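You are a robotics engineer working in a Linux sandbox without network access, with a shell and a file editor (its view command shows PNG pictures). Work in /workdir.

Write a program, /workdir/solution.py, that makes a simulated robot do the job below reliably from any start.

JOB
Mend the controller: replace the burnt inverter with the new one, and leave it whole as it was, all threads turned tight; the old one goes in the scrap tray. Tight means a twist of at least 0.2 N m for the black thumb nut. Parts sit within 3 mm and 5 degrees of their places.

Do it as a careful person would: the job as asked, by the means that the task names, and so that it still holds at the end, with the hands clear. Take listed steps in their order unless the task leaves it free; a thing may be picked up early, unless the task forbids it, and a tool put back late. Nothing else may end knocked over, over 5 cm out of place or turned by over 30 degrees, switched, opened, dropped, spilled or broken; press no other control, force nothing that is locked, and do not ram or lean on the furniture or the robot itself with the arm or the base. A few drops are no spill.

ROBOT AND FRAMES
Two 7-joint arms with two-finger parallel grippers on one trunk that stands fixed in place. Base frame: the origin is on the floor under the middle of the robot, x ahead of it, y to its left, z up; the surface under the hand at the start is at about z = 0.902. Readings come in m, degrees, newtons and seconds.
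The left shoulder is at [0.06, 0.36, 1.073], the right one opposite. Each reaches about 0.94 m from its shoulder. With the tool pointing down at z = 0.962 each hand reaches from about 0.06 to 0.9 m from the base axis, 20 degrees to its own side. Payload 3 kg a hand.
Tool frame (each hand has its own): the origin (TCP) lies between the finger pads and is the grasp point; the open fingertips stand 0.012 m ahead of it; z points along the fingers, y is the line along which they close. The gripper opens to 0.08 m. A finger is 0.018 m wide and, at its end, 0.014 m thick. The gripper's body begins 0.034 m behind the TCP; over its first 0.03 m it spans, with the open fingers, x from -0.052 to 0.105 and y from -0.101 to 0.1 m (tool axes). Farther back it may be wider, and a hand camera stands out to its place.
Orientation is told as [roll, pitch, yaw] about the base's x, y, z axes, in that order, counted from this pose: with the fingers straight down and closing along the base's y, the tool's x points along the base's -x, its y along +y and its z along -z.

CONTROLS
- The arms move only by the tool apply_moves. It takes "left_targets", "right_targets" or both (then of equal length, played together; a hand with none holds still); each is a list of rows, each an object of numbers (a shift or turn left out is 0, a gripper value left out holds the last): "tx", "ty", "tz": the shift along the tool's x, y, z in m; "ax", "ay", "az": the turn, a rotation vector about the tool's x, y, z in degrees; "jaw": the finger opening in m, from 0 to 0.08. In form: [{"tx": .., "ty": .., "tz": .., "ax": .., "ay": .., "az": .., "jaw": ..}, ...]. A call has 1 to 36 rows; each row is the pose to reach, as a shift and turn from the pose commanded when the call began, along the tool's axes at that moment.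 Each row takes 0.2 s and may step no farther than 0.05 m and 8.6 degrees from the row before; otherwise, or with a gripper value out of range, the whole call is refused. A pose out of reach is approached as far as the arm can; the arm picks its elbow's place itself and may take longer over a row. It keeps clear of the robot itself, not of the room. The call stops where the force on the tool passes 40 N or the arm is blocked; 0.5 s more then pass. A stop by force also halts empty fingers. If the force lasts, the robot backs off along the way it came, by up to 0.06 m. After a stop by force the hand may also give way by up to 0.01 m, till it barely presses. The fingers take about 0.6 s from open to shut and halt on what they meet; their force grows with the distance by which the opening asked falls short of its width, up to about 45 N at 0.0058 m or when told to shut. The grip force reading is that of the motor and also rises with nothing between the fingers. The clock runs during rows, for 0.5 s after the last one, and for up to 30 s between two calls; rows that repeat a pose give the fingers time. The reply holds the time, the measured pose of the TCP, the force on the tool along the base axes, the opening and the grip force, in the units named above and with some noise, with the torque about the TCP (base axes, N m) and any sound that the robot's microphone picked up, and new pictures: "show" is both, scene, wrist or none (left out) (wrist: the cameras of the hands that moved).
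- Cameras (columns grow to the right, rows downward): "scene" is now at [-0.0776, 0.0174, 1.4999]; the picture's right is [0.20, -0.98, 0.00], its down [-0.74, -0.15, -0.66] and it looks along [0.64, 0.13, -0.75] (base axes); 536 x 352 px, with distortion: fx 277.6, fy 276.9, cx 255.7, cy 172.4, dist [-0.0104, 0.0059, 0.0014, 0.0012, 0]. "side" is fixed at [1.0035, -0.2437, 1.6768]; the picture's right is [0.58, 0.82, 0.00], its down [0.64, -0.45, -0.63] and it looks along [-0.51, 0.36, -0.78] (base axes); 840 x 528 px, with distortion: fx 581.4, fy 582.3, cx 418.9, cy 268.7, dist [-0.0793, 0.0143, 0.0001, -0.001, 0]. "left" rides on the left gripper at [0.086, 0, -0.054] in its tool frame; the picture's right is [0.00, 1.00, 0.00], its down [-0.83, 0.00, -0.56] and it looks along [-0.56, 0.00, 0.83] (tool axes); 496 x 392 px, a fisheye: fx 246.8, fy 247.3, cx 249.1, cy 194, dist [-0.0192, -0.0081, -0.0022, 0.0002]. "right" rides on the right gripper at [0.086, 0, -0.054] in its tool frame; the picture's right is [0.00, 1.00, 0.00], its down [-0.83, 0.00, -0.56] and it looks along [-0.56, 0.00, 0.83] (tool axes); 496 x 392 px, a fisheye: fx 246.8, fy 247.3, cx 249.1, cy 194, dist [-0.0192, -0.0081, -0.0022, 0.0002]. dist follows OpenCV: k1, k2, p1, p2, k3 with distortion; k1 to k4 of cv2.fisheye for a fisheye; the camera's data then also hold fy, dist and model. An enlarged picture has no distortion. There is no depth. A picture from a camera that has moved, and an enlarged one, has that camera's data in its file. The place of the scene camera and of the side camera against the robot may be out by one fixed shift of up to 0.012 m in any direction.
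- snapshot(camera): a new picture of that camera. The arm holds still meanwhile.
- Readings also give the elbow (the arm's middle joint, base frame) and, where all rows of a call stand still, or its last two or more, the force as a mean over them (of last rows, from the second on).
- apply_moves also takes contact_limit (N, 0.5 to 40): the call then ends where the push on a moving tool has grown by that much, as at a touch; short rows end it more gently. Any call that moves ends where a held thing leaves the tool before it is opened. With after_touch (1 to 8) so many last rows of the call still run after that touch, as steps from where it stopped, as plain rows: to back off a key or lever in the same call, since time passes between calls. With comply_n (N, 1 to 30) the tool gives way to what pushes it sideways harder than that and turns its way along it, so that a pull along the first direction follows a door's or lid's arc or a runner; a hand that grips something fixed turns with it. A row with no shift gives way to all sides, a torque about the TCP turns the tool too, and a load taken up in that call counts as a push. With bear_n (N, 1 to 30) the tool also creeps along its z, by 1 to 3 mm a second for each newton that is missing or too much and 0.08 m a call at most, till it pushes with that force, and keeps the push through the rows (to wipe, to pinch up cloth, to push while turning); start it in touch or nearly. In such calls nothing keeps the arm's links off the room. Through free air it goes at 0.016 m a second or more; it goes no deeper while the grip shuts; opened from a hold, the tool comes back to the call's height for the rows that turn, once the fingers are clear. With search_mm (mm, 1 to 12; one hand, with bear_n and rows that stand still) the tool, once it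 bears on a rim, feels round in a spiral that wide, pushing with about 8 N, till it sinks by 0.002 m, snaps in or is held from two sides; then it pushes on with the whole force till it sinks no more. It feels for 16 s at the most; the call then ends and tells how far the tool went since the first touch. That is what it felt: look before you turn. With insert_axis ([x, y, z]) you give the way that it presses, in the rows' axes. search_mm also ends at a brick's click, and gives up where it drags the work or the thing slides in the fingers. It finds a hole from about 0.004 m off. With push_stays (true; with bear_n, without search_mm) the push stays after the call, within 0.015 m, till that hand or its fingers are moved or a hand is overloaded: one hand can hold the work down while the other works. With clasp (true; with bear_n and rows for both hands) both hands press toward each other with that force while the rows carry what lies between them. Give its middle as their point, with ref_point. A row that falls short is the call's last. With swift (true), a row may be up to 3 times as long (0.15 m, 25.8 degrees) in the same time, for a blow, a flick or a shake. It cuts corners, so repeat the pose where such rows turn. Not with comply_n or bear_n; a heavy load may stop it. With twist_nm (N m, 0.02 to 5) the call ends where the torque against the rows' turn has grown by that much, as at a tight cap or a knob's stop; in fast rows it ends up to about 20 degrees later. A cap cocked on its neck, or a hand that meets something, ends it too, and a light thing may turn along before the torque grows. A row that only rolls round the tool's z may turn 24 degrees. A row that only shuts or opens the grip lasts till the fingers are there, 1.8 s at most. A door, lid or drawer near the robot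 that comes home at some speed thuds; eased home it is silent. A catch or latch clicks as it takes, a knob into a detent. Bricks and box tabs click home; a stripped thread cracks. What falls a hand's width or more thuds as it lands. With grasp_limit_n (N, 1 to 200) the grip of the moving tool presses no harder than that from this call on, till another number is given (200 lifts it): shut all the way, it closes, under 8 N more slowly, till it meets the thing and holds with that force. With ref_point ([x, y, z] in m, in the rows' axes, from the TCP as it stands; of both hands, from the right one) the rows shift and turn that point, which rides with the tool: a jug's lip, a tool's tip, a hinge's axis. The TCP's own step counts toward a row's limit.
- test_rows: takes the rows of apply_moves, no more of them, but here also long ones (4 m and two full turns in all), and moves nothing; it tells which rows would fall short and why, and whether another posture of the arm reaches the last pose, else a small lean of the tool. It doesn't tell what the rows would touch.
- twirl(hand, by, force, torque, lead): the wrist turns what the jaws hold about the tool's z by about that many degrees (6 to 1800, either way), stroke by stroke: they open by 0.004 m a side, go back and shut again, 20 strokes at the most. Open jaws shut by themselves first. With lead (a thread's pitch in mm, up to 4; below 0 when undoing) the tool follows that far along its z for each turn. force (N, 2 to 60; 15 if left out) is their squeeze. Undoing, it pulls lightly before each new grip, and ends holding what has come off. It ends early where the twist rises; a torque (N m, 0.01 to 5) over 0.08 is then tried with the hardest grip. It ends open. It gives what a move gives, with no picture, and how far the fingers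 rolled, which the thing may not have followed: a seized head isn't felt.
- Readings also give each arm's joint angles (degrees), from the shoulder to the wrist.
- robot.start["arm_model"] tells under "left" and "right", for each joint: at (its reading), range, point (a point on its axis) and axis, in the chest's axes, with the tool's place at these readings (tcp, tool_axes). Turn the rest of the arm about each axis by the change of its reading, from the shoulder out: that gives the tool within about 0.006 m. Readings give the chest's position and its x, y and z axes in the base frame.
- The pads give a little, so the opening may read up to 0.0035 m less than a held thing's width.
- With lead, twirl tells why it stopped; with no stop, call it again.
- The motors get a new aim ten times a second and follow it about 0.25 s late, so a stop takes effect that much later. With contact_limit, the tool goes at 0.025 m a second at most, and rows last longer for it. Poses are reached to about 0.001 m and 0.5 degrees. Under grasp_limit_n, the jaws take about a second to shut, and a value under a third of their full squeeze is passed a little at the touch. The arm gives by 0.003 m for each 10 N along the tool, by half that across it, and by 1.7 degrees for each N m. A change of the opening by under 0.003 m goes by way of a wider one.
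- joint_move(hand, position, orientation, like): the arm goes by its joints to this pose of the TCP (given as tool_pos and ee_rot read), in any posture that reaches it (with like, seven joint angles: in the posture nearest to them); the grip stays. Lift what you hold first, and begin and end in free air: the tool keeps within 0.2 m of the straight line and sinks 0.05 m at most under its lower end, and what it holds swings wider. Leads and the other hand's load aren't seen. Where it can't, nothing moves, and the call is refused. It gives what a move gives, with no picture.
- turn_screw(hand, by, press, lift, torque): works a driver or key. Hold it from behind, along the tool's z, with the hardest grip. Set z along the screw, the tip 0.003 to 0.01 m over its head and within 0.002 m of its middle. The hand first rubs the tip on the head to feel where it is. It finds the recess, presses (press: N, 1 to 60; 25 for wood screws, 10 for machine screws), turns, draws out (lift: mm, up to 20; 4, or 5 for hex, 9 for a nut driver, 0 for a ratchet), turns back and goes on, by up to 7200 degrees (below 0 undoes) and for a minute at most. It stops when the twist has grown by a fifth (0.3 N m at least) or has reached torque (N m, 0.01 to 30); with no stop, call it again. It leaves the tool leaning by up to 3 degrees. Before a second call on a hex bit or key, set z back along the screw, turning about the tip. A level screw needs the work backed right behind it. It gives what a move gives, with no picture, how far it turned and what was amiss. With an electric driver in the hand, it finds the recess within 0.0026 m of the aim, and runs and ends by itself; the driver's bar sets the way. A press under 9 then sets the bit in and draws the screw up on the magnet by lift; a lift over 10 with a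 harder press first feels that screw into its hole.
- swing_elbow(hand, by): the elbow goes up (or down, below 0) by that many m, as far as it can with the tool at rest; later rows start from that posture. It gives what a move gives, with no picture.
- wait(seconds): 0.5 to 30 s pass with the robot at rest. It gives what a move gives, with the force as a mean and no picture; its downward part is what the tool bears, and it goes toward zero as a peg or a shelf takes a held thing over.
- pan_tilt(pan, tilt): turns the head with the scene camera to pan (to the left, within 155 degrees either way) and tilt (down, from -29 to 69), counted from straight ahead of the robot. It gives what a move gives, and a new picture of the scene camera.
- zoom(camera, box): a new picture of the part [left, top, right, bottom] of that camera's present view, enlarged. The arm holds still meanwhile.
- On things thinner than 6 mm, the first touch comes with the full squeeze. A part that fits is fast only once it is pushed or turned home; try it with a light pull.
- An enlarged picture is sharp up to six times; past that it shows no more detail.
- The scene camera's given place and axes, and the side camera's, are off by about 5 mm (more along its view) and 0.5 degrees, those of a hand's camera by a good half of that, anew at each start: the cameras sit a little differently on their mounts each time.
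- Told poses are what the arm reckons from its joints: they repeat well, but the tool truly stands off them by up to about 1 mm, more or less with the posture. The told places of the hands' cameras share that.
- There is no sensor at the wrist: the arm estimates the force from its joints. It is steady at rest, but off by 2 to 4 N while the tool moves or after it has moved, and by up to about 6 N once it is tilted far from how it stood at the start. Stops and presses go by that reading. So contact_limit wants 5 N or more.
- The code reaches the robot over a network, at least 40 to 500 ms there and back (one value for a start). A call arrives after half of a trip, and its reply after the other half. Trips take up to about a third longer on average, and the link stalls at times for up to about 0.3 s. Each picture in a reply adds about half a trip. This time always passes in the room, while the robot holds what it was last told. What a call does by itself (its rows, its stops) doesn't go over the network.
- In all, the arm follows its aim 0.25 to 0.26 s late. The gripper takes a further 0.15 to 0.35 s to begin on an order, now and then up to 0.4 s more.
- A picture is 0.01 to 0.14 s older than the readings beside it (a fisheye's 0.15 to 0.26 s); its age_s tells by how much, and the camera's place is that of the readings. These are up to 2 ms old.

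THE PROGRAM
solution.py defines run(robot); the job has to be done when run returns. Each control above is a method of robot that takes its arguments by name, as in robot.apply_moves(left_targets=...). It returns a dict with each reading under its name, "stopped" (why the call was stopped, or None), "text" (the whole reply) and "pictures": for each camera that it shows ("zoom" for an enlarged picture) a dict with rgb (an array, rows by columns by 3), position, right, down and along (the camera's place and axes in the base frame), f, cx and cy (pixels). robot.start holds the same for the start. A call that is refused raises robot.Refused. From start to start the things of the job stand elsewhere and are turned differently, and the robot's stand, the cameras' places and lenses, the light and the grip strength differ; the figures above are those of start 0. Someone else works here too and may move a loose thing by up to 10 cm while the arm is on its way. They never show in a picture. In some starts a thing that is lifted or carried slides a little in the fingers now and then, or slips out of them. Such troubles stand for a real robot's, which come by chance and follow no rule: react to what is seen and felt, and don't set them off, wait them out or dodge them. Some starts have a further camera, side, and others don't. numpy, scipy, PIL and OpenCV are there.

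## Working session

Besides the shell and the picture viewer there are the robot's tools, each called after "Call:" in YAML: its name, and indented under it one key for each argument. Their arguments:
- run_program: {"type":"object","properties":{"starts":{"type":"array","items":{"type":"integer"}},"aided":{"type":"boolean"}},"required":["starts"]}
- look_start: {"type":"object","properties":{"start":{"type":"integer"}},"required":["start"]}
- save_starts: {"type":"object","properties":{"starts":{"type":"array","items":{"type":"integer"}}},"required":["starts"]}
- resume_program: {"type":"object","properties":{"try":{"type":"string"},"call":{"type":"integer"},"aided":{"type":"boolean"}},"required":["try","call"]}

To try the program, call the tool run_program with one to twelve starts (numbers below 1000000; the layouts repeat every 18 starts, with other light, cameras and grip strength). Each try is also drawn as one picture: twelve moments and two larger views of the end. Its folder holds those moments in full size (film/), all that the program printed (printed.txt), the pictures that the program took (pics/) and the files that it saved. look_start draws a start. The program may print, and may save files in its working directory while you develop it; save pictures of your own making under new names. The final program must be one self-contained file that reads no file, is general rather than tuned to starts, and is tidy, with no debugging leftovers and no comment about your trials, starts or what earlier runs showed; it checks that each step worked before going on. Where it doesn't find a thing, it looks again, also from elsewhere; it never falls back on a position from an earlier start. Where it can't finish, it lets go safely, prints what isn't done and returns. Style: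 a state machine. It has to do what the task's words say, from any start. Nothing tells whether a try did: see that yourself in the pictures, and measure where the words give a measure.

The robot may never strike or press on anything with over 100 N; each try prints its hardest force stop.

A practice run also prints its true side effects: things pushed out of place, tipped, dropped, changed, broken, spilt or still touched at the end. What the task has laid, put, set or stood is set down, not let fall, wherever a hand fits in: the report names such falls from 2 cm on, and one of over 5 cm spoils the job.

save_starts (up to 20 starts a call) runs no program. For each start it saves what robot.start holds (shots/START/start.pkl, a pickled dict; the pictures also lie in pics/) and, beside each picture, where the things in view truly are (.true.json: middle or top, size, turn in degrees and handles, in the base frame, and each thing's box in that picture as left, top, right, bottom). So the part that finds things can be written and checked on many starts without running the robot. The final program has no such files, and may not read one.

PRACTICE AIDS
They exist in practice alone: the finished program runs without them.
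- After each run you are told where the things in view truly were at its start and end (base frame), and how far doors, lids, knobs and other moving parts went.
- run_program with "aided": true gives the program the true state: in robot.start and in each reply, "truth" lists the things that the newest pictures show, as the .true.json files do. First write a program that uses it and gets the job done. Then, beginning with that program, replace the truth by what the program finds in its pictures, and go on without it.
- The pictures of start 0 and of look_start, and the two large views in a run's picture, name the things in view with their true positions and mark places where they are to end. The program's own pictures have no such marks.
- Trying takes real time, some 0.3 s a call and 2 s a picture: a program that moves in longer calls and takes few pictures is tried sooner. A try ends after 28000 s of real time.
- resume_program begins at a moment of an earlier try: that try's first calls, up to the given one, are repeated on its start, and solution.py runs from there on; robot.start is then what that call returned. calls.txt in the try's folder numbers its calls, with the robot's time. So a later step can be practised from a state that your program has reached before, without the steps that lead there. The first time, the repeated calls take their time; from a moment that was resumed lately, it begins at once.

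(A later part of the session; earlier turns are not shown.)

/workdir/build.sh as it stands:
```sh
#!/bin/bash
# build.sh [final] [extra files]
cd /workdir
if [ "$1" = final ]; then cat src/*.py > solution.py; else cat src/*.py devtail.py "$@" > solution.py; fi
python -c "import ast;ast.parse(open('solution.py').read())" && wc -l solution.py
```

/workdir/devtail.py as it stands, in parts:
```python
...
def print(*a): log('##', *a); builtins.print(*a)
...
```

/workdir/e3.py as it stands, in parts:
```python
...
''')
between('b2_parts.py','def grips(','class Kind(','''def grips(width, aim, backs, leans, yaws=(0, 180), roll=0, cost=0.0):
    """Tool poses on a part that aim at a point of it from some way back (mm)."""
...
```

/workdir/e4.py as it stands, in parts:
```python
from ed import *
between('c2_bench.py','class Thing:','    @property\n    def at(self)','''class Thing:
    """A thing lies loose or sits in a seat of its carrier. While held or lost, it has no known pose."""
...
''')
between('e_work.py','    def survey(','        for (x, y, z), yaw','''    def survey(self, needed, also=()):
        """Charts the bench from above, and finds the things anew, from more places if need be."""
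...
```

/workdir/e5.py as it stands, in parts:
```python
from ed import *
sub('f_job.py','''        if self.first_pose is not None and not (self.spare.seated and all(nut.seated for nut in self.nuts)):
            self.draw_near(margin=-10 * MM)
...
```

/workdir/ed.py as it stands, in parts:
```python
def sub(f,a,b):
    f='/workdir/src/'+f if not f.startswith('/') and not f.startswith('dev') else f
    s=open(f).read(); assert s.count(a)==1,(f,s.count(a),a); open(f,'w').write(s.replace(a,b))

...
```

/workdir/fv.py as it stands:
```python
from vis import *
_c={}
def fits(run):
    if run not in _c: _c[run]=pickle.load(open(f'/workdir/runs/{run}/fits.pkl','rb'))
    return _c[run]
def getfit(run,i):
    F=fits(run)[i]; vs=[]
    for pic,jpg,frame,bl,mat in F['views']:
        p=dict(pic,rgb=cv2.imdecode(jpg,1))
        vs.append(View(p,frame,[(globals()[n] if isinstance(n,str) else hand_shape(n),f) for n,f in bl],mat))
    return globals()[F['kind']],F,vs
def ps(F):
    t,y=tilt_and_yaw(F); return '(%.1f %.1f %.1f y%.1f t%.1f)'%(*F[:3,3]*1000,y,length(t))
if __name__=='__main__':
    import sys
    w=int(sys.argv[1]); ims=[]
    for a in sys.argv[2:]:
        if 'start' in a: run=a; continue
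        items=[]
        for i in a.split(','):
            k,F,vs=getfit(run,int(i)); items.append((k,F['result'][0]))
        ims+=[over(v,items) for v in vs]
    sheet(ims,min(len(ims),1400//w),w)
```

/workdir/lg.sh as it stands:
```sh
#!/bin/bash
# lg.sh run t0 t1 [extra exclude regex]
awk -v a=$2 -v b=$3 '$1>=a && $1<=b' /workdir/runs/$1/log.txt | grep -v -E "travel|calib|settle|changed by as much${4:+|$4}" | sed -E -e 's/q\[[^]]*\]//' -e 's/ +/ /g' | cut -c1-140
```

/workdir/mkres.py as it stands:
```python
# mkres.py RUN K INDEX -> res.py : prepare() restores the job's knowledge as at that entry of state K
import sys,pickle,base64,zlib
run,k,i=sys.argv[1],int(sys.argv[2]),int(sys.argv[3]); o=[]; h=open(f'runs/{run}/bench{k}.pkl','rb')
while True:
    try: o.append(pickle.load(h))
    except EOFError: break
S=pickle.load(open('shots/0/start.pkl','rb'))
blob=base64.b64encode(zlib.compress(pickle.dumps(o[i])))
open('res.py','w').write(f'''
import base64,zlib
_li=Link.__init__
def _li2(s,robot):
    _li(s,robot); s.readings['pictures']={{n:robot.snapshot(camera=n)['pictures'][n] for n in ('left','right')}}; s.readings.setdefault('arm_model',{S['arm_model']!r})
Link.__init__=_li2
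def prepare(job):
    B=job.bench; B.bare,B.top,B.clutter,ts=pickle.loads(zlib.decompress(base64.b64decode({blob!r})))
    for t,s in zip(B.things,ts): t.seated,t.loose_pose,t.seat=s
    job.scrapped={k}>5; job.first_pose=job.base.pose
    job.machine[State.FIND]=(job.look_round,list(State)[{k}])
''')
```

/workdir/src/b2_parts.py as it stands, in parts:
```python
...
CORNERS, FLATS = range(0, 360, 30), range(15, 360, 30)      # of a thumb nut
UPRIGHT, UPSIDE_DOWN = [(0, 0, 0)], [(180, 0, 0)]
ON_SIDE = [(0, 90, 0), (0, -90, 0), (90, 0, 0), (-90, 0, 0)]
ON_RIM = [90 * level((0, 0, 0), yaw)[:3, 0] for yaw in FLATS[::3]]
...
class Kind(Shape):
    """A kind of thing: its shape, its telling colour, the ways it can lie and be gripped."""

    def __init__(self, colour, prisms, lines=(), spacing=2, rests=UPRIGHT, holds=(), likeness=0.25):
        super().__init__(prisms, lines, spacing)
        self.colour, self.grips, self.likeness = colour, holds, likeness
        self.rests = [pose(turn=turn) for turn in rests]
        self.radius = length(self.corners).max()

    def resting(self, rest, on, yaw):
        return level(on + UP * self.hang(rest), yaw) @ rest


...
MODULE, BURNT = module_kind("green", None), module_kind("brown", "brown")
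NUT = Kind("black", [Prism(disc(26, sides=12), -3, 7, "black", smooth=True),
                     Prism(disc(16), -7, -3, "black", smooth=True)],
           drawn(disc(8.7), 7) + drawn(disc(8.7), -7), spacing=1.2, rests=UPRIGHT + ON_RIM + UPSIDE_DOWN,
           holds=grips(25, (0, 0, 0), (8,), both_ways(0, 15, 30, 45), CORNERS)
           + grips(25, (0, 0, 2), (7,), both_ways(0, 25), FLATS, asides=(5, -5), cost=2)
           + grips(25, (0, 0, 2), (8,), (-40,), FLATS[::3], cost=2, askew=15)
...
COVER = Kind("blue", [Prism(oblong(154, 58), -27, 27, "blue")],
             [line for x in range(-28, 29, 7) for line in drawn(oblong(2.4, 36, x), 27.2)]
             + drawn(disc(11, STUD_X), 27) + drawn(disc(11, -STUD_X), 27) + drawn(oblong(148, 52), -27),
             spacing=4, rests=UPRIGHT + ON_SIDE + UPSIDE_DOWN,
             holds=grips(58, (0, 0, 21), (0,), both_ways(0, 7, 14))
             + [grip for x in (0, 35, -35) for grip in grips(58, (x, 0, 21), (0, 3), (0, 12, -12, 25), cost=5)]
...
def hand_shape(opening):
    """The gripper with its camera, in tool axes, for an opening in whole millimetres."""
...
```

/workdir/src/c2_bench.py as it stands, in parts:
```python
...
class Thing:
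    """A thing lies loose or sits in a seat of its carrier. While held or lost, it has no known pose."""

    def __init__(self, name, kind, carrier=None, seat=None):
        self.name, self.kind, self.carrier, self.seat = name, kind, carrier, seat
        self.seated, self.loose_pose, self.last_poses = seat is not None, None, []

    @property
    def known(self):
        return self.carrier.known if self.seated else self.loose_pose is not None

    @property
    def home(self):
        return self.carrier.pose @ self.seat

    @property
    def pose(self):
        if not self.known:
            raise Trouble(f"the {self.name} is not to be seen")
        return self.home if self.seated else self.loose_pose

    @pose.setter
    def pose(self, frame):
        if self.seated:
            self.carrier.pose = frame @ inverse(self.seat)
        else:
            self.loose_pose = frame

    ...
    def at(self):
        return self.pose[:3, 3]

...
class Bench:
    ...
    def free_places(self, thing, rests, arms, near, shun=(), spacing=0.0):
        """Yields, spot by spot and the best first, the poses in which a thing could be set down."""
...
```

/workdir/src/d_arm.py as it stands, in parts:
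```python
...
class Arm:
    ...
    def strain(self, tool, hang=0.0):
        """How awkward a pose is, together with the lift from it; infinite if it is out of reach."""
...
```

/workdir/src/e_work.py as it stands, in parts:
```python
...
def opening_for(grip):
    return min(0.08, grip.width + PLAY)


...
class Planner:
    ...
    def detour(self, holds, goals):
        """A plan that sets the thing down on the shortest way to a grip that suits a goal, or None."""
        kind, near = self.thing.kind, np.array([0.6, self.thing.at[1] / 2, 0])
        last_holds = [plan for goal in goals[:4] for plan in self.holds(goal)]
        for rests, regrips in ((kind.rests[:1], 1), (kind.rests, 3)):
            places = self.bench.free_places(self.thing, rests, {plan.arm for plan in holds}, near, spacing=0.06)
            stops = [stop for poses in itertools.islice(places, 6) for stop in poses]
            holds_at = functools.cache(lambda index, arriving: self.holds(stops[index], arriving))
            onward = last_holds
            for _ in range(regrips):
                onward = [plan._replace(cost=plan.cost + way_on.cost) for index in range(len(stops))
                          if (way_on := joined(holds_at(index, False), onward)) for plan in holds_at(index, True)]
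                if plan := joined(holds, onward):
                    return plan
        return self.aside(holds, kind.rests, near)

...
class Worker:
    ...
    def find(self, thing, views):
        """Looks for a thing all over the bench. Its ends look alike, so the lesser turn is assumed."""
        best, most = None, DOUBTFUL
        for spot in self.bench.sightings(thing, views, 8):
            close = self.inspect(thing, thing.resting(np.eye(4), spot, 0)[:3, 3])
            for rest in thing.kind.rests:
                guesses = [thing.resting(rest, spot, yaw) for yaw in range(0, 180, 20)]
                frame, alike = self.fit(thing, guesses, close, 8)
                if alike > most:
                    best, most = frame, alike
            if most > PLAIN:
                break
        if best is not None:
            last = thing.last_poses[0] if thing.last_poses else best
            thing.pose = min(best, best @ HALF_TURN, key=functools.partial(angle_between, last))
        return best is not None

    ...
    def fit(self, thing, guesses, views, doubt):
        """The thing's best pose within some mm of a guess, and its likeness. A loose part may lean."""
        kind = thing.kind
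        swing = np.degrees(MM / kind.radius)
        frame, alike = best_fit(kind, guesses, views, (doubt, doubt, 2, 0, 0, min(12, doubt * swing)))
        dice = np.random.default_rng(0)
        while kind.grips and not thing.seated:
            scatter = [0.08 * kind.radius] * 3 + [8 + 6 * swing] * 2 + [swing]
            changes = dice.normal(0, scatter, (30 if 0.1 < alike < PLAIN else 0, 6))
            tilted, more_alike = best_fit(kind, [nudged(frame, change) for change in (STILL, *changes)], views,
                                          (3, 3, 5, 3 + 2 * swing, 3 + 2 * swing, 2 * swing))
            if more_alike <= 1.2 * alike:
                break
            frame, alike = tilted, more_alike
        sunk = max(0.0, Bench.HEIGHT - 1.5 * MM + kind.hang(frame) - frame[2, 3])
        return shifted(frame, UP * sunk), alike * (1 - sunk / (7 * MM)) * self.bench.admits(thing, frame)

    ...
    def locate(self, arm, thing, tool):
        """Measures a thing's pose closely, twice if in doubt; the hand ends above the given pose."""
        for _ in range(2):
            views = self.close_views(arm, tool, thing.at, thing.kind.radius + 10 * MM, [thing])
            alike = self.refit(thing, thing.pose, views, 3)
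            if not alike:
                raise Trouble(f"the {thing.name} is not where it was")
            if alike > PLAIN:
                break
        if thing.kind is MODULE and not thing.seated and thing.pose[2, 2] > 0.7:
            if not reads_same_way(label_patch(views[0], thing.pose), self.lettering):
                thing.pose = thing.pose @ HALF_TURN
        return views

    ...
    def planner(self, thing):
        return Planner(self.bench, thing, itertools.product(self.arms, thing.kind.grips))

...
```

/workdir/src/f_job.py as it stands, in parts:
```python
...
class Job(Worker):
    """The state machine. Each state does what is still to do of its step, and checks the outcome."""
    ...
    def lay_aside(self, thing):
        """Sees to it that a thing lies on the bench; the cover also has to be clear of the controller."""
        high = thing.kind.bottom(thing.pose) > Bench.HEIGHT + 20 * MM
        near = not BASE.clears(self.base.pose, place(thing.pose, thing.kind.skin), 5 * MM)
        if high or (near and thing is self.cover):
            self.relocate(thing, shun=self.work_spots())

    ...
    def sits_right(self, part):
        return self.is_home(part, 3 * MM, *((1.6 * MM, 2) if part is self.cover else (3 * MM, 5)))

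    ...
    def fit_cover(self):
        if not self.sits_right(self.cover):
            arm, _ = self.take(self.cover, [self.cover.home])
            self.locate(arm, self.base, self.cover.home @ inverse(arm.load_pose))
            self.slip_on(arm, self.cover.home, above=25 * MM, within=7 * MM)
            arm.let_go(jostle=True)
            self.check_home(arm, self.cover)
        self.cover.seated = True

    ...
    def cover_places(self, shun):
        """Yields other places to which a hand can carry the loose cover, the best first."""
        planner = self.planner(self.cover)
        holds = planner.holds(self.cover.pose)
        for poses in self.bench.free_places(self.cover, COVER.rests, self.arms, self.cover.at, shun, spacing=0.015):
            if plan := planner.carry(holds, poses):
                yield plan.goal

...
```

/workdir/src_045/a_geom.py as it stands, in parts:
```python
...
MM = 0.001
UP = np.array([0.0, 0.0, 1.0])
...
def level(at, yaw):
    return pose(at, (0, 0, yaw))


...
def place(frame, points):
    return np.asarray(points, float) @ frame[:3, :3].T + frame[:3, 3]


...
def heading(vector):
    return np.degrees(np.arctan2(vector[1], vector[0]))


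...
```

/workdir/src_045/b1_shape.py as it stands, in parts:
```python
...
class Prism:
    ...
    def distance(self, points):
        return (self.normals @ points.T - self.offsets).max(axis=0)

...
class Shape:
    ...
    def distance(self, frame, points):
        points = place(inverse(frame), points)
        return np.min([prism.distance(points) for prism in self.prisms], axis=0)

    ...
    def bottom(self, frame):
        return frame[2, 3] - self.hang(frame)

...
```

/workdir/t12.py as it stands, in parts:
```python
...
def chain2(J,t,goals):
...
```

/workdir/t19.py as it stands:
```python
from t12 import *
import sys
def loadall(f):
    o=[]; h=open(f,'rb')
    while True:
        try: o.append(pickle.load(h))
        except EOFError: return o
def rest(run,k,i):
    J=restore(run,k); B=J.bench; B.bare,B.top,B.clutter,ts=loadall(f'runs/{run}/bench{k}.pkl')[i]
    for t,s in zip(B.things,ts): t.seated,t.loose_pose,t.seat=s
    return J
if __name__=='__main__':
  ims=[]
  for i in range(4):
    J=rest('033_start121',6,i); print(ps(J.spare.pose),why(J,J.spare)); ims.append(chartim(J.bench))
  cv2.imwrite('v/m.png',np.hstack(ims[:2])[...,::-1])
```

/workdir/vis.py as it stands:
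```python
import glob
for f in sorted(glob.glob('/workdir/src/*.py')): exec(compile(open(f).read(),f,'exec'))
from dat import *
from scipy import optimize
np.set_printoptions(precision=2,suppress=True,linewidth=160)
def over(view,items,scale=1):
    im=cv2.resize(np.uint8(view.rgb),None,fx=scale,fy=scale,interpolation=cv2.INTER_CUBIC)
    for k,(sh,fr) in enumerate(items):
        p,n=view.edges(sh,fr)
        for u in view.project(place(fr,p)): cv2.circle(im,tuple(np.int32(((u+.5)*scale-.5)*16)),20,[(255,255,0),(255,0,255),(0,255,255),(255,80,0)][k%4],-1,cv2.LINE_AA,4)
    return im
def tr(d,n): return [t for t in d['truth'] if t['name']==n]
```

```bash
cd /workdir && export OMP_NUM_THREADS=1 && python - <<'E'
from ed import *
sub('b2_parts.py','''    """A kind of thing: its shape, its telling colour, the ways it can lie and be gripped."""

    def __init__(self, colour, prisms, lines=(), spacing=2, rests=UPRIGHT, holds=(), likeness=0.25):
        super().__init__(prisms, lines, spacing)
        self.colour, self.grips, self.likeness = colour, holds, likeness
''','''    """A kind of thing: its shape, its telling colour, the ways it can lie and be gripped.

    Its flip, if it has one, turns it over so that it still looks much the same.
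    """

    def __init__(self, colour, prisms, lines=(), spacing=2, rests=UPRIGHT, holds=(), likeness=0.25, flip=None):
        super().__init__(prisms, lines, spacing)
        self.colour, self.grips, self.likeness, self.flip = colour, holds, likeness, flip
''')
sub('b2_parts.py','''spacing=1.2, rests=UPRIGHT + ON_RIM + UPSIDE_DOWN,
''','''spacing=1.2,
           rests=UPRIGHT + ON_RIM + UPSIDE_DOWN, flip=pose(UP * 4 * MM, (180, 0, 0)),
''')
sub('b2_parts.py','''             spacing=4, rests=UPRIGHT + ON_SIDE + UPSIDE_DOWN,
''','''             spacing=4, rests=UPRIGHT + ON_SIDE + UPSIDE_DOWN, flip=pose(turn=(180, 0, 0)),
''')
sub('c2_bench.py','''    def resting(self, rest, on, yaw):
        return level(on, yaw) @ self.seat''','''    @property
    def upright(self):
        return self.pose[2, 2] > 0.7

    @property
    def rests(self):
        return self.kind.rests[:1] if self.seated else self.kind.rests

    def resting(self, rest, on, yaw):
        return level(on, yaw) @ self.seat''')
sub('e_work.py','for rest in thing.kind.rests:','for rest in thing.rests:')
sub('e_work.py','''        if thing.kind is MODULE and not thing.seated and thing.pose[2, 2] > 0.7:
''','''        if thing.kind.flip is not None and not thing.seated:
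            flipped, as_alike = self.fit(thing, [thing.pose @ thing.kind.flip], views, 3)
            if as_alike > 1.1 * alike:
                thing.pose = flipped
        if thing.kind is MODULE and not thing.seated and thing.upright:
''')
sub('e_work.py','''        """A plan that sets the thing down on the shortest way to a grip that suits a goal, or None."""
        kind, near = self.thing.kind, np.array([0.6, self.thing.at[1] / 2, 0])
''','''        """A plan that sets the thing down on the shortest way to a grip that suits a goal, or None.

        Without goals, the aim is to have it upright.
        """
        kind, arms, near = self.thing.kind, {plan.arm for plan in holds}, np.array([0.6, self.thing.at[1] / 2, 0])
        goals = goals or next(self.bench.free_places(self.thing, kind.rests[:1], arms, near), [])[::3]
''')
sub('e_work.py','rests, {plan.arm for plan in holds}, near, spacing=0.06)','rests, arms, near, spacing=0.06)')
sub('f_job.py','''the cover also has to be clear of the controller."""''','''the cover also has to be upright and clear of the controller."""''')
sub('f_job.py','''if high or (near and thing is self.cover):''','''if high or (thing is self.cover and (near or not thing.upright)):''')
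sub('f_job.py','''        if not self.sits_right(self.cover):
''','''        if not self.cover.upright:
            self.lay_aside(self.cover)
        if not self.sits_right(self.cover):
''')
sub('f_job.py','''        for poses in self.bench.free_places(self.cover, COVER.rests, self.arms, self.cover.at, shun, spacing=0.015):''','''        for poses in self.bench.free_places(self.cover, COVER.rests[:1], self.arms, self.cover.at, shun, spacing=0.015):''')
E
awk 'length>120' src/*.py
cat > t30.py <<'E'
from t12 import *
from fv import _c
def one(run):
    cv2.setNumThreads(1); out=[]; J=Job(R(0)); J.cover.seated=False
    for i,F in enumerate(fits(run)):
        if F['kind']=='COVER' and len(F['guesses'])==9 and F['views'] and F['guesses'][0][2,2]>.9:
            g=F['guesses'][0]; seated=g[2,3]>.95
            if seated and F['result'][1]>.4: continue
            k,F,vs=getfit(run,i); spot=np.array([*g[:2,3],.902])
            a=[J.fit(J.cover,[COVER.resting(r,spot,y) for y in range(0,180,20)],vs,8)[1] for r in COVER.rests]
            out.append('%s %d %s %s'%(run,i,spot[:2],np.round(a,2)))
    _c.clear(); return out
if __name__=='__main__':
  rs=[f.split('/')[1] for f in sorted(glob.glob('runs/0[23][2349]*/fits.pkl')) if f[5:8]>'023']
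  with Pool(2) as p:
    for o in p.imap(one,rs):
        for l in o: print(l,flush=True)
E
timeout 570 python t30.py
```

```text
024_start36 64 [ 0.59 -0.29] [0.76 0.29 0.29 0.38 0.2  0.41]
024_start39 90 [0.77 0.08] [ 0.7   0.28 -1.28  0.27  0.11  0.4 ]
```

```bash
cd /workdir && cat >> res274.py <<'E'
    job.holder.pose = level((.7,.19,.909), 90); job.tray.pose = level((.71,-.215,.919), 90)
E
./build.sh res274.py
```

```text
1915 solution.py
```

Call:
resume_program:
  try: "045_start274"
  call: 306
  aided: true

```text
start 274: the program ran to its end; ended at 1855 s after 442 calls; force stops 0; side effects: none; picture: runs/047_start274/film.png
truly, at the start (base frame, m): motor controller base middle [0.719, -0.012, 0.95], turned -94.0 degrees; inverter middle [0.593, 0.173, 0.923], turned -21.0 degrees; blue controller cover middle [0.719, -0.012, 0.953], turned -94.0 degrees; black thumb nut middle [0.723, 0.048, 0.987], turned -94.0 degrees; black thumb nut middle [0.715, -0.071, 0.987], turned -94.0 degrees; scrap top [0.71, -0.215, 0.906], turned -90.0 degrees; scrap tray middle [0.71, -0.215, 0.919], turned -90.0 degrees; spares holder middle [0.7, 0.19, 0.909], turned -90.0 degrees; parts scale tare button middle [0.612, -0.505, 0.921], slid to -0.0 (shut 0.0, open 0.002); parts scale middle [0.698, -0.45, 0.911], turned -90.0 degrees; safety goggles middle [0.898, 0.15, 0.939], turned -70.0 degrees
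truly, at the end (base frame, m): motor controller base middle [0.719, -0.011, 0.95], turned -94.0 degrees; inverter middle [0.72, 0.009, 0.949], turned -94.0 degrees; inverter middle [0.718, -0.032, 0.949], turned -94.0 degrees; blue controller cover middle [0.718, -0.011, 0.953], turned -94.0 degrees; black thumb nut middle [0.684, 0.148, 0.914], turned -177.0 degrees; black thumb nut middle [0.723, 0.049, 0.987], turned 41.0 degrees; burnt inverter middle [0.709, -0.194, 0.927], turned -90.0 degrees; scrap top [0.71, -0.215, 0.906], turned -90.0 degrees; parts scale tare button middle [0.612, -0.505, 0.921], slid to -0.0 (shut 0.0, open 0.002); parts scale middle [0.698, -0.45, 0.911], turned -90.0 degrees; scrap tray middle [0.71, -0.215, 0.919], turned -90.0 degrees; spares holder middle [0.7, 0.19, 0.909], turned -90.0 degrees
truly, parts that move: parts scale tare button slides from 0 (shut) to 2 (open) mm: -0 at the start, -0 to -0 on the way, -0 at the end; left rework bench drawer slides from 0 (shut) to 415 (open) mm: 0 at the start, 0 to 0 on the way, 0 at the end
do the nuts up tight: the thumb nut cannot be gripped as it must be
do the nuts up tight: the thumb nut cannot be gripped as it must be
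do the nuts up tight: the thumb nut cannot be gripped as it must be
do the nuts up tight: the thumb nut cannot be gripped as it must be
do the nuts up tight: the thumb nut cannot be gripped as it must be
do the nuts up tight: the thumb nut cannot be gripped as it must be
do the nuts up tight: the thumb nut cannot be gripped as it must be
Not done: do the nuts up tight; leave the controller in its place
```

```bash
cd /workdir && export OMP_NUM_THREADS=1; ./lg.sh 047_start274 0 1420 "stroke|elbow|n(9|31|1) |lower|touch|let_go|load" | cut -c1-125 | tail -42; cat > t31.py <<'E'
from t19 import *
J=rest('047_start274',8,1); t=J.nuts[1]; B=J.bench; print(ps(t.pose),t.pose[:3,2],ps(J.holder.pose)); P=J.planner(t)
for arm,g in P.choices:
    if P.strain(arm,g,t.pose)==np.inf: continue
    tool=t.pose@g.frame; h=hand_shape(round(opening_for(g)/MM))
    print(arm.name[0],g.width,((tool[:3,3]-t.at)*1000).round(),tool[:3,2],tool[:3,0],'b%.0f'%((h.bottom(tool)-.902)*1000),[(o.name[:5],round(d*1000,1)) for o in B.things if o.known and o is not t and (d:=float(h.distance(tool,place(o.pose,o.kind.skin)).min()))<.003],'cl%.0f'%(1000*h.distance(tool,B.clutter).min()))
E
python t31.py
```

```text
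 752.4 fit#0 COVER n7 v2 (715.7 -20.8 953.4 y86.9 t0.0) like 0.03 err [187.66 -19.79 22.39] yaw -90.0 tilt 90
 758.1 fit#3 BASE n7 v2 (719.4 -11.9 900.0 y86.6 t0.0) like 0.58 err [ 0.45 0.1 -1.99] yaw -93.0 tilt 0
 769.9 fit#5 NUT n7 v2 (715.6 36.3 984.5 y103.5 t0.0) like 0.09 err [ 31.58 -111.74 70.5 ] yaw -177.0 tilt 90
 780.1 fit#7 NUT n7 v2 (707.9 -58.4 986.6 y72.1 t0.0) like 0.06 err [117.86 100.64 77.64] yaw 90.0 tilt 0
 785.3 fit#9 TRAY n7 v2 (710.6 -215.3 917.7 y90.0 t0.0) like 0.77 err [ 0.62 -0.3 -1.34] yaw -90.0 tilt 0
 795.0 fit#10 HOLDER n7 v2 (700.2 189.1 908.6 y90.1 t0.0) like 0.63 err [ 0.19 -0.92 -0.38] yaw -90.0 tilt 0
 972.6 STATE put the cover on cpu 117
 983.3 fit#144 COVER n7 v2 (528.1 -1.7 929.6 y90.2 t90.0) like 0.73 err [ 0.1 -0.71 -1.4 ] yaw -90.0 tilt 90
 998.3 seize r (527.9 55.7 953.9 y90.0 t35.3) w53.8 F[ 1.7 -0.8 0.2]
1005.6 fit#148 COVER n6 v1 (33.0 0.1 52.7 y-144.7 t90.0) like 0.60 
1030.9 fit#149 COVER n7 v1 (596.9 107.6 978.1 y-149.4 t90.0) like 0.34 err [-3.1 -1.37 -0.9 ] yaw -150.0 tilt 90
1037.5 fit#151 COVER n7 v1 (596.9 107.6 978.1 y-149.4 t90.0) like 0.35 err [-3.1 -1.37 -0.9 ] yaw -150.0 tilt 90
1060.5 seize l (581.9 99.1 1042.7 y30.3 t34.8) w57.8 F[ 1.5 -1.5 0.2]
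1068.1 fit#155 COVER n6 v1 (18.5 -0.1 64.5 y0.4 t124.5) like 0.81 
1086.4 fit#156 COVER n7 v2 (588.5 200.5 927.9 y89.7 t0.1) like 0.78 err [-0.49 0.53 -1.09] yaw -90.0 tilt 0
1100.2 fit#160 COVER n7 v2 (588.6 199.2 928.2 y89.5 t0.1) like 0.79 err [-0.39 -0.78 -0.76] yaw -90.0 tilt 0
1116.0 seize l (588.3 199.1 949.9 y-90.4 t0.6) w57.8 F[0.1 1.4 1.9]
1124.4 fit#164 BASE n7 v2 (719.0 -13.3 900.2 y86.9 t0.0) like 0.81 err [ 0.03 -1.27 -1.84] yaw -93.0 tilt 0
1126.9 fit#166 COVER n6 v1 (0.2 0.1 21.6 y-75.9 t179.6) like 0.68 
1132.9 fit#167 COVER n6 v1 (0.2 0.1 21.6 y-75.9 t179.6) like 0.70 
1153.2 fit#168 COVER n7 v2 (717.8 -12.6 952.6 y86.7 t0.0) like 0.72 err [-0.21 -0.64 -0.4 ] yaw -93.0 tilt 0
1153.2 fit#170 BASE n7 v2 (718.6 -13.0 901.7 y86.8 t0.0) like 0.72 err [-0.41 -0.99 -0.35] yaw -93.0 tilt 0
1153.2 STATE do the nuts up tight cpu 141
1161.0 fit#172 NUT n7 v2 (590.4 -160.3 908.3 y90.2 t0.0) like 0.57 err [ 0.4 -1.29 -0.68] yaw 90.0 tilt 0
1174.0 seize l (590.4 -160.1 916.6 y-89.8 t0.2) w25.0 F[0.7 0.8 1.8]
1181.9 fit#176 COVER n7 v2 (718.1 -13.0 952.3 y86.7 t0.0) like 0.69 err [ 0.1 -1.02 -0.65] yaw -93.0 tilt 0
1184.2 fit#177 NUT n6 v1 (0.8 0.1 7.5 y164.5 t179.5) like 0.81 
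1187.9 fit#178 NUT n6 v1 (0.8 0.1 7.5 y164.5 t179.5) like 0.78 
1204.2 fit#179 COVER n7 v2 (718.5 -11.7 952.3 y87.2 t0.0) like 0.56 err [ 0.52 1.3 -0.69] yaw -93.0 tilt 0
1204.2 fit#180 NUT n7 v2 (721.9 48.2 994.2 y86.2 t0.1) like 0.62 err [-0.1 0.21 0.23] yaw 86.0 tilt 0
1294.0 press l (721.5 48.2 995.1 y56.2 t0.1) w25.0 F[ 2.1 -1.6 15.3]
1294.0 fit#182 COVER n11 v1 (718.6 -11.1 952.3 y87.1 t0.0) like 0.80 err [ 0.61 0.87 -0.69] yaw -93.0 tilt 0
1319.7 fit#183 COVER n11 v1 (717.8 -12.9 952.3 y87.1 t0.0) like 0.68 err [-0.15 -0.9 -0.69] yaw -93.0 tilt 0
1321.7 fit#184 COVER n11 v1 (717.4 -12.5 952.3 y86.9 t0.0) like 0.65 err [-0.63 -0.48 -0.69] yaw -93.0 tilt 0
1330.1 tighten True 41 T-0.03 24.8/13/0.32/64/-93 24.8/13/0.36/59/-93 25.0/13/0.24/58/-93 24.8/12/0.15/58/-93 24.1/13/0.04/58
1339.3 fit#185 COVER n7 v2 (717.9 -11.2 952.3 y86.4 t0.0) like 0.60 err [-0.07 -0.18 -0.72] yaw -94.0 tilt 0
1339.3 fit#186 NUT n7 v2 (722.5 48.9 986.6 y72.1 t0.0) like 0.71 err [-0.46 -0.14 -0.43] yaw 41.0 tilt 0
1339.3 ## do the nuts up tight: the thumb nut cannot be gripped as it must be
1339.3 STATE clear the hands and look again cpu 174
1400.2 fit#188 COVER n7 v2 (719.0 -11.3 952.1 y86.0 t0.0) like 0.74 err [ 1.01 -0.3 -0.91] yaw -94.0 tilt 0
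1411.3 fit#189 NUT n7 v2 (685.1 146.8 913.0 y-35.0 t89.7) like 0.54 err [ 1.14 -1.24 -1. ] yaw -177.0 tilt 90
(685.1 146.8 913.4 y-35.0 t89.7) [ 0.06 -1.    0.01] (700.4 189.0 908.0 y90.1 t0.0)
l 0.025 [ 1. -7.  4.] [-0.13  0.86 -0.5 ] [0.1  0.51 0.85] b-11 [('contr', -16.7), ('cover', -33.6), ('thumb', -22.1), ('sound', -8.4), ('new i', -26.9), ('spare', 2.4)] cl16
l 0.025 [-1. -7.  4.] [ 0.13  0.87 -0.47] [-0.35  0.48  0.8 ] b-22 [('contr', -11.9), ('cover', -24.4), ('thumb', -13.8), ('sound', 2.7), ('new i', -8.5)] cl30
l 0.025 [-4. -6.  4.] [ 0.51  0.74 -0.45] [ 0.6  -0.67 -0.44] b-58 [('contr', -18.3), ('cover', -8.2), ('new i', -3.3)] cl59
l 0.025 [-4. -6.  4.] [ 0.51  0.74 -0.45] [-0.6   0.67  0.44] b-58 [('contr', -8.1), ('cover', -2.4)] cl59
l 0.025 [ 1. -6.  6.] [-0.15  0.69 -0.7 ] [0.06 0.72 0.69] b-2 [('contr', -19.6), ('cover', -14.5), ('thumb', -20.4), ('spare', 1.3)] cl15
l 0.025 [-2. -6.  5.] [ 0.21  0.72 -0.66] [-0.3   0.69  0.65] b-10 [('contr', -8.2), ('cover', -12.9), ('thumb', -9.2)] cl34
l 0.025 [-0. -6.  7.] [-0.01  0.9  -0.43] [-0.13  0.42  0.9 ] b-13 [('contr', -14.2), ('cover', -38.2), ('thumb', -11.8), ('sound', -16.7), ('new i', -26.4)] cl28
l 0.025 [  1. -10.  -1.] [-0.01  0.9  -0.43] [-0.13  0.42  0.9 ] b-22 [('contr', -20.0), ('cover', -42.4), ('thumb', -8.7), ('sound', -25.6), ('new i', -30.8)] cl28
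l 0.025 [ 3. -2.  7.] [-0.4  -0.03 -0.92] [-0.06  1.   -0.01] b-4 [('spare', 1.1)] cl-8
l 0.025 [3. 2. 7.] [-0.33 -0.45 -0.83] [ 0.23 -0.89  0.39] b-8 [('spare', -3.7)] cl-6
l 0.025 [4. 5. 9.] [-0.4  -0.03 -0.92] [-0.06  1.   -0.01] b-2 [('spare', -4.5)] cl-9
l 0.025 [ 5. -9.  9.] [-0.4  -0.03 -0.92] [-0.06  1.   -0.01] b-2 [] cl-9
l 0.025 [ 5. -4. 11.] [-0.33 -0.45 -0.83] [ 0.23 -0.89  0.39] b-3 [('spare', -0.3)] cl-8
l 0.025 [2. 9. 6.] [-0.33 -0.45 -0.83] [ 0.23 -0.89  0.39] b-9 [('spare', -5.9)] cl-5
l 0.025 [2. 9. 6.] [-0.33 -0.45 -0.83] [-0.23  0.89 -0.39] b-9 [('spare', -5.9)] cl-5
l 0.025 [ 5. -4. 11.] [-0.33 -0.45 -0.83] [-0.23  0.89 -0.39] b-3 [('spare', -0.3)] cl-8
l 0.025 [5. 4. 6.] [-0.4  -0.74 -0.55] [ 0.48 -0.67  0.56] b-38 [('spare', -8.0)] cl5
l 0.025 [1. 4. 8.] [-0.06 -0.72 -0.69] [ 0.15 -0.69  0.7 ] b-0 [('spare', -3.4)] cl10
l 0.025 [-3.  4.  7.] [ 0.3  -0.69 -0.65] [-0.21 -0.72  0.66] b-9 [('spare', -2.9)] cl36
l 0.025 [-6.  3.  5.] [ 0.6  -0.67 -0.44] [-0.51 -0.74  0.45] b-57 [('spare', -6.9)] cl55
l 0.025 [5. 4. 6.] [-0.4  -0.74 -0.55] [-0.48  0.67 -0.56] b-38 [('spare', -8.0)] cl5
l 0.025 [1. 4. 8.] [-0.06 -0.72 -0.69] [-0.15  0.69 -0.7 ] b-35 [('spare', -3.4)] cl10
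l 0.025 [-3.  4.  7.] [ 0.3  -0.69 -0.65] [ 0.21  0.72 -0.66] b-38 [('spare', 0.8)] cl36
l 0.014 [3. 0. 7.] [-0.4  -0.03 -0.92] [ 0.91  0.06 -0.4 ] b4 [('contr', -8.2), ('cover', -16.8), ('thumb', -17.1), ('spare', -6.0)] cl-12
l 0.014 [-1. -0.  8.] [ 0.11  0.   -0.99] [0.99 0.06 0.11] b7 [('cover', -7.2), ('thumb', -1.5), ('spare', -5.0)] cl14
l 0.014 [-1. -0.  8.] [ 0.11  0.   -0.99] [-0.99 -0.06 -0.11] b7 [('cover', -7.2), ('thumb', -1.5), ('spare', -5.0)] cl74
l 0.014 [3. 0. 7.] [-0.4  -0.03 -0.92] [-0.91 -0.06  0.4 ] b4 [('contr', -8.2), ('cover', -16.8), ('thumb', -17.1), ('spare', -6.0)] cl32
r 0.025 [ 1. -7.  4.] [-0.13  0.86 -0.5 ] [0.1  0.51 0.85] b-11 [('contr', -16.7), ('cover', -33.6), ('thumb', -22.1), ('sound', -8.4), ('new i', -26.9), ('spare', 2.4)] cl16
r 0.025 [-1. -7.  4.] [ 0.13  0.87 -0.47] [-0.35  0.48  0.8 ] b-22 [('contr', -11.9), ('cover', -24.4), ('thumb', -13.8), ('sound', 2.7), ('new i', -8.5)] cl30
r 0.025 [ 1. -7.  4.] [-0.13  0.86 -0.5 ] [-0.1  -0.51 -0.85] b-66 [('contr', -16.7), ('cover', -33.6), ('thumb', -22.1), ('sound', -8.4), ('new i', -26.9), ('spare', 2.4)] cl16
r 0.025 [-1. -7.  4.] [ 0.13  0.87 -0.47] [ 0.35 -0.48 -0.8 ] b-66 [('contr', -13.2), ('cover', -24.4), ('thumb', -13.7), ('sound', 2.7), ('new i', -8.5)] cl30
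r 0.025 [ 1. -6.  6.] [-0.15  0.69 -0.7 ] [-0.06 -0.72 -0.69] b-36 [('contr', -19.8), ('cover', -14.5), ('thumb', -20.4), ('new i', -5.0), ('spare', 1.3)] cl15
r 0.025 [-2. -6.  5.] [ 0.21  0.72 -0.66] [ 0.3  -0.69 -0.65] b-38 [('contr', -20.3), ('cover', -12.9), ('thumb', -9.2), ('new i', 0.1)] cl34
r 0.025 [ 1. -6.  6.] [-0.15  0.69 -0.7 ] [0.06 0.72 0.69] b-2 [('contr', -19.6), ('cover', -14.5), ('thumb', -20.4), ('spare', 1.3)] cl15
r 0.025 [-2. -6.  5.] [ 0.21  0.72 -0.66] [-0.3   0.69  0.65] b-10 [('contr', -8.2), ('cover', -12.9), ('thumb', -9.2)] cl34
r 0.025 [  1. -10.  -1.] [-0.01  0.9  -0.43] [ 0.13 -0.42 -0.9 ] b-79 [('contr', -20.0), ('cover', -42.4), ('thumb', -8.7), ('sound', -25.6), ('new i', -30.8)] cl28
r 0.025 [-0. -6.  7.] [-0.01  0.9  -0.43] [ 0.13 -0.42 -0.9 ] b-70 [('contr', -14.2), ('cover', -38.2), ('thumb', -11.8), ('sound', -16.7), ('new i', -26.4)] cl28
r 0.025 [-0. -6.  7.] [-0.01  0.9  -0.43] [-0.13  0.42  0.9 ] b-13 [('contr', -14.2), ('cover', -38.2), ('thumb', -11.8), ('sound', -16.7), ('new i', -26.4)] cl28
r 0.025 [  1. -10.  -1.] [-0.01  0.9  -0.43] [-0.13  0.42  0.9 ] b-22 [('contr', -20.0), ('cover', -42.4), ('thumb', -8.7), ('sound', -25.6), ('new i', -30.8)] cl28
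r 0.025 [ 3. -8.  5.] [-0.3   0.74 -0.59] [0.27 0.67 0.7 ] b-18 [('contr', -20.1), ('cover', -23.3), ('thumb', -25.0), ('new i', -8.6), ('spare', 2.9)] cl11
r 0.014 [-5. -0.  6.] [ 0.59  0.03 -0.8 ] [0.8  0.05 0.59] b3 [('spare', -5.4)] cl70
r 0.014 [-5. -0.  6.] [ 0.59  0.03 -0.8 ] [-0.8  -0.05 -0.59] b-15 [('spare', -5.4)] cl84
```

```bash
cd /workdir && export OMP_NUM_THREADS=1; ./lg.sh 047_start274 1004 1062 | cut -c1-125; python fv.py 460 047_start274 148 149 155 046_start274 160 161 163
```

```text
1005.6 fit#148 COVER n6 v1 (33.0 0.1 52.7 y-144.7 t90.0) like 0.60 
1005.6 load True [32.98 0.06 52.73] (600.4 108.8 1089.6 y-150.2 t90.0) err [-0.57 0.78 0.61] yaw -134.0 tilt 90
1011.6 lower r (611.6 90.2 1042.8 y120.2 t54.6) w53.8 F[ 3.1 -1.4 0.2]
1014.3 touch True r (611.5 89.1 1036.0 y120.2 t54.7) w53.8 F[ 1.6 -2.8 1.6] dz 3.6
1020.2 let_go r (619.8 75.5 1139.8 y120.2 t54.7) w66.8 F[ 1. -2.2 1.1]
1030.9 fit#149 COVER n7 v1 (596.9 107.6 978.1 y-149.4 t90.0) like 0.34 err [-3.1 -1.37 -0.9 ] yaw -150.0 tilt 90
1030.9 fit#150 COVER n31 v1 (597.5 108.0 977.8 y-149.2 t89.6) like 0.35 err [-2.51 -1.04 -1.17] yaw -150.0 tilt 90
1037.5 fit#151 COVER n7 v1 (596.9 107.6 978.1 y-149.4 t90.0) like 0.35 err [-3.1 -1.37 -0.9 ] yaw -150.0 tilt 90
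1037.5 fit#152 COVER n31 v1 (597.1 107.7 978.4 y-149.1 t90.3) like 0.35 err [-2.87 -1.3 -0.6 ] yaw -150.0 tilt 90
1037.5 fit#153 COVER n1 v1 (596.9 107.6 978.1 y30.6 t90.0) like 0.46 err [-3.1 -1.37 -0.9 ] yaw -150.0 tilt 90
1037.5 fit#154 COVER n31 v1 (596.6 107.6 978.2 y29.9 t89.9) like 0.46 err [-3.36 -1.45 -0.85] yaw -150.0 tilt 90
1054.6 lower l (582.2 99.1 1042.1 y30.8 t35.1) w71.0 F[0.5 0.4 1.7]
1060.5 seize l (581.9 99.1 1042.7 y30.3 t34.8) w57.8 F[ 1.5 -1.5 0.2]
```

View /workdir/v/m.png

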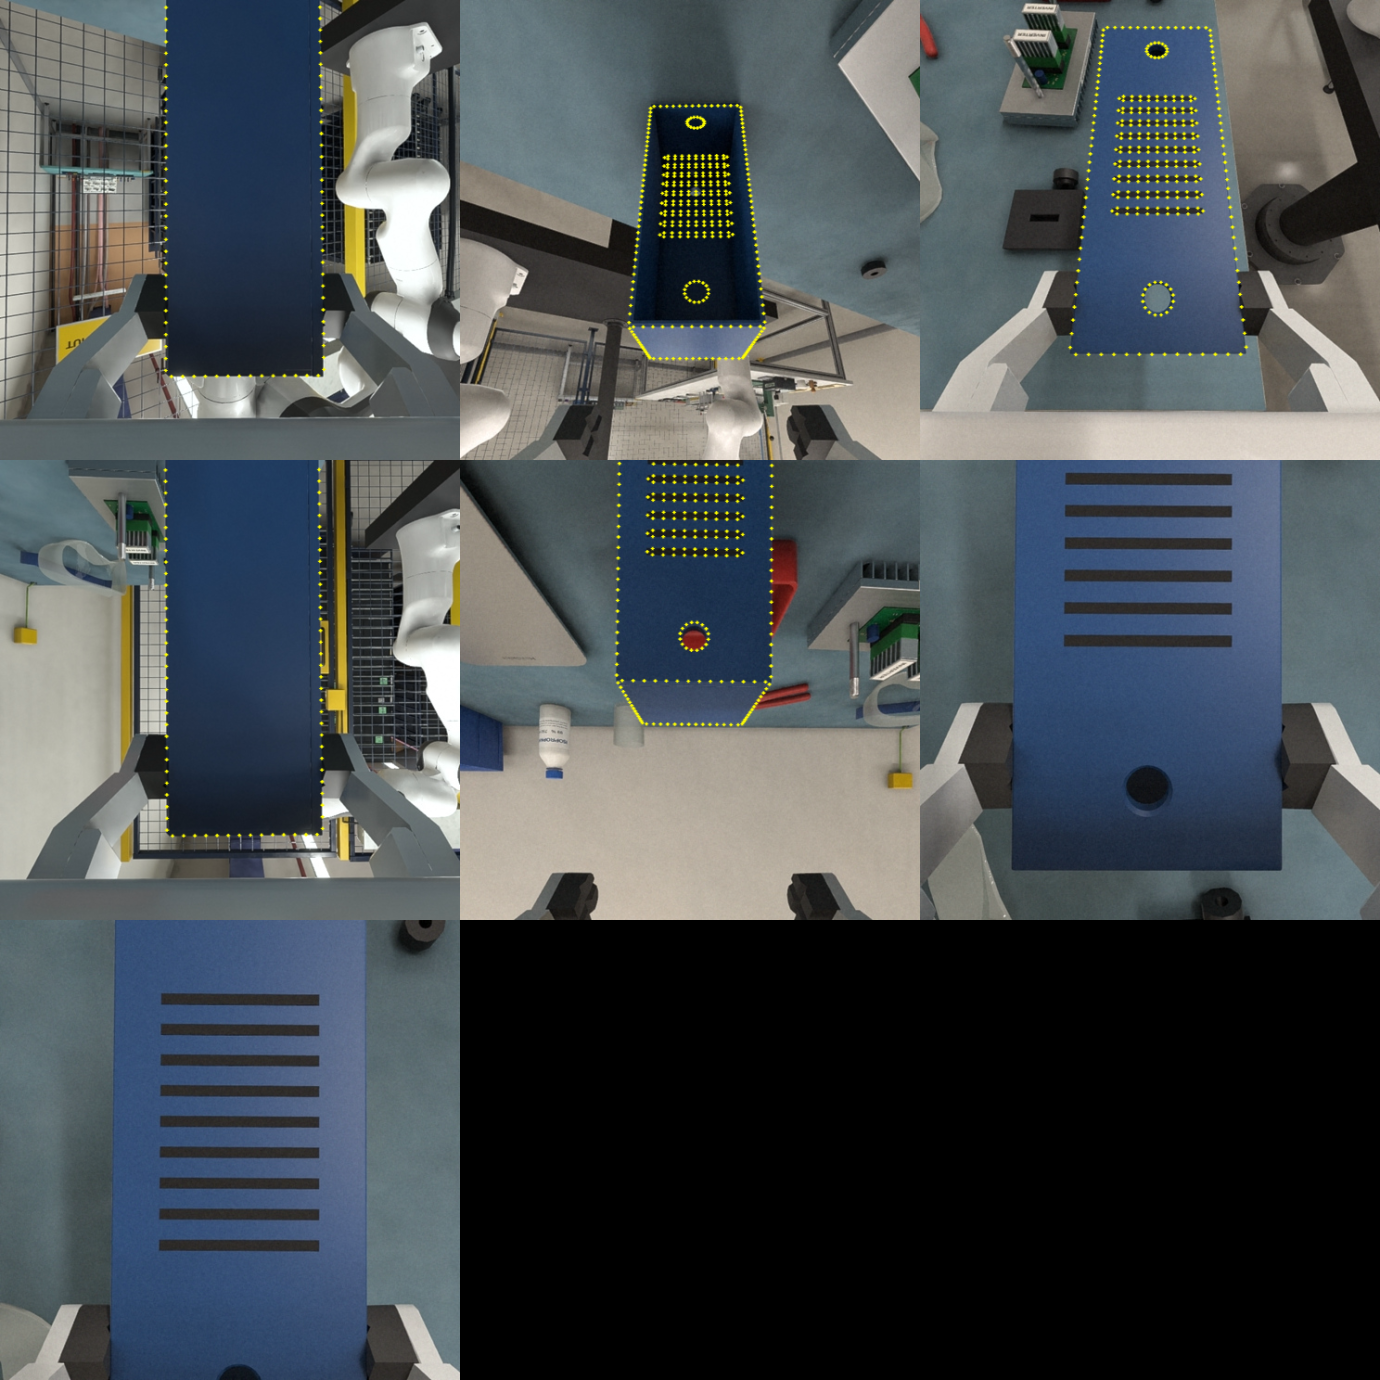

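```bash
cd /workdir && export OMP_NUM_THREADS=1 && python - <<'E'
from ed import *
sub('e_work.py','''        sunk = max(0.0,''','''        if kind is NUT and abs(frame[2, 2]) < 0.7:      # on its rim it has a flat on top, and all are alike
            frame = frame @ level((0, 0, 0), heading(frame[2]) - FLATS[0])
        sunk = max(0.0,''')
E
cat > t31.py <<'E'
from t19 import *
J=rest('047_start274',8,1); t=J.nuts[1]; t.pose=t.pose@level((0,0,0),heading(t.pose[2])-15); print(t.pose[2],NUT.rests[1][2])
print(chain2(J,t,lambda:[t.home@level((0,0,0),y) for y in CORNERS]))
E
python t31.py; grep -n "1339\.\|134[0-9]\." runs/047_start274/calls.txt | head -3; python mkres.py 047_start274 8 1; ./build.sh res.py
```

```text
[0.97 0.26 0.01 0.91] [-0.26  0.97  0.    0.  ]
l w25 0>nan t90 | r w25 25>65 t0  42s
566:566 1339.3 s apply_moves
567:567 1339.5 s zoom
1917 solution.py/workdir/t12.py:16: RuntimeWarning: invalid value encountered in arccos
  L=lambda F:np.degrees(np.arccos(-(F@p.grip.frame)[2,2]))
```

Call:
resume_program:
  try: "047_start274"
  call: 566
  aided: true

```text
start 274: the program ran to its end; ended at 2303 s after 460 calls; force stops 0; side effects: none; picture: runs/048_start274/film.png
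truly, at the start (base frame, m): motor controller base middle [0.719, -0.012, 0.95], turned -94.0 degrees; inverter middle [0.593, 0.173, 0.923], turned -21.0 degrees; blue controller cover middle [0.719, -0.012, 0.953], turned -94.0 degrees; black thumb nut middle [0.723, 0.048, 0.987], turned -94.0 degrees; black thumb nut middle [0.715, -0.071, 0.987], turned -94.0 degrees; scrap top [0.71, -0.215, 0.906], turned -90.0 degrees; scrap tray middle [0.71, -0.215, 0.919], turned -90.0 degrees; spares holder middle [0.7, 0.19, 0.909], turned -90.0 degrees; parts scale tare button middle [0.612, -0.505, 0.921], slid to -0.0 (shut 0.0, open 0.002); parts scale middle [0.698, -0.45, 0.911], turned -90.0 degrees; safety goggles middle [0.898, 0.15, 0.939], turned -70.0 degrees
truly, at the end (base frame, m): motor controller base middle [0.719, -0.012, 0.95], turned -93.0 degrees; inverter middle [0.72, 0.008, 0.949], turned -93.0 degrees; inverter middle [0.718, -0.033, 0.949], turned -93.0 degrees; blue controller cover middle [0.593, 0.097, 0.979], turned -140.0 degrees; black thumb nut middle [0.684, 0.148, 0.914], turned -177.0 degrees; black thumb nut middle [0.59, -0.159, 0.909], turned 90.0 degrees; burnt inverter middle [0.709, -0.194, 0.927], turned -90.0 degrees; scrap top [0.71, -0.215, 0.906], turned -90.0 degrees; parts scale tare button middle [0.612, -0.505, 0.921], slid to -0.0 (shut 0.0, open 0.002); parts scale middle [0.698, -0.45, 0.911], turned -90.0 degrees; scrap tray middle [0.71, -0.215, 0.919], turned -90.0 degrees; spares holder middle [0.7, 0.19, 0.909], turned -90.0 degrees
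truly, parts that move: parts scale tare button slides from 0 (shut) to 2 (open) mm: -0 at the start, -0 to -0 on the way, -0 at the end; left rework bench drawer slides from 0 (shut) to 415 (open) mm: 0 at the start, 0 to 0 on the way, 0 at the end
do the nuts up tight: the thumb nut is not to be seen
clear the hands and look again: the controller is not to be seen
clear the hands and look again: the controller is not to be seen
clear the hands and look again: the controller is not to be seen
clear the hands and look again: the controller is not to be seen
clear the hands and look again: the controller is not to be seen
clear the hands and look again: the controller is not to be seen
Not done: do the nuts up tight; leave the controller in its place
```

```bash
cd /workdir && head -3 runs/048_start274/log.txt | cut -c1-200; sed -n 564,570p runs/048_start274/calls.txt; diff <(head -566 runs/047_start274/calls.txt) <(head -566 runs/048_start274/calls.txt) | head -6; ls runs/048_start274/film
```

```text
1352.3   travel l (760.0 209.6 1202.7 y-125.3 t15.1) q[  13   29    4   60  -16   86 -108] w80.0 F[0.8 1.5 0.9]
1352.3   calib left 0.79 [ 0.78 -0.68  0.84]
1358.6   travel r (760.4 -209.8 1202.5 y124.8 t15.0) q[  -2   32   30   59  -30   89 -102] w79.8 F[0.3 0.  0.6]
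564 1345.1 s apply_moves
565 1345.4 s zoom
566 1347.2 s apply_moves
567 1347.5 s snapshot
568 1347.8 s snapshot
569 1349.5 s apply_moves
570 1352.3 s apply_moves
425,566c425,566
< 425 1063.8 s apply_moves
< 426 1068.1 s apply_moves
< 427 1068.4 s zoom
< 428 1074.1 s apply_moves
< 429 1077.0 s apply_moves
00_724s.png
01_804s.png
02_913s.png
03_1024s.png
04_1141s.png
05_1271s.png
06_1410s.png
07_1565s.png
08_1738s.png
09_1931s.png
10_2141s.png
11_2303s.png
```

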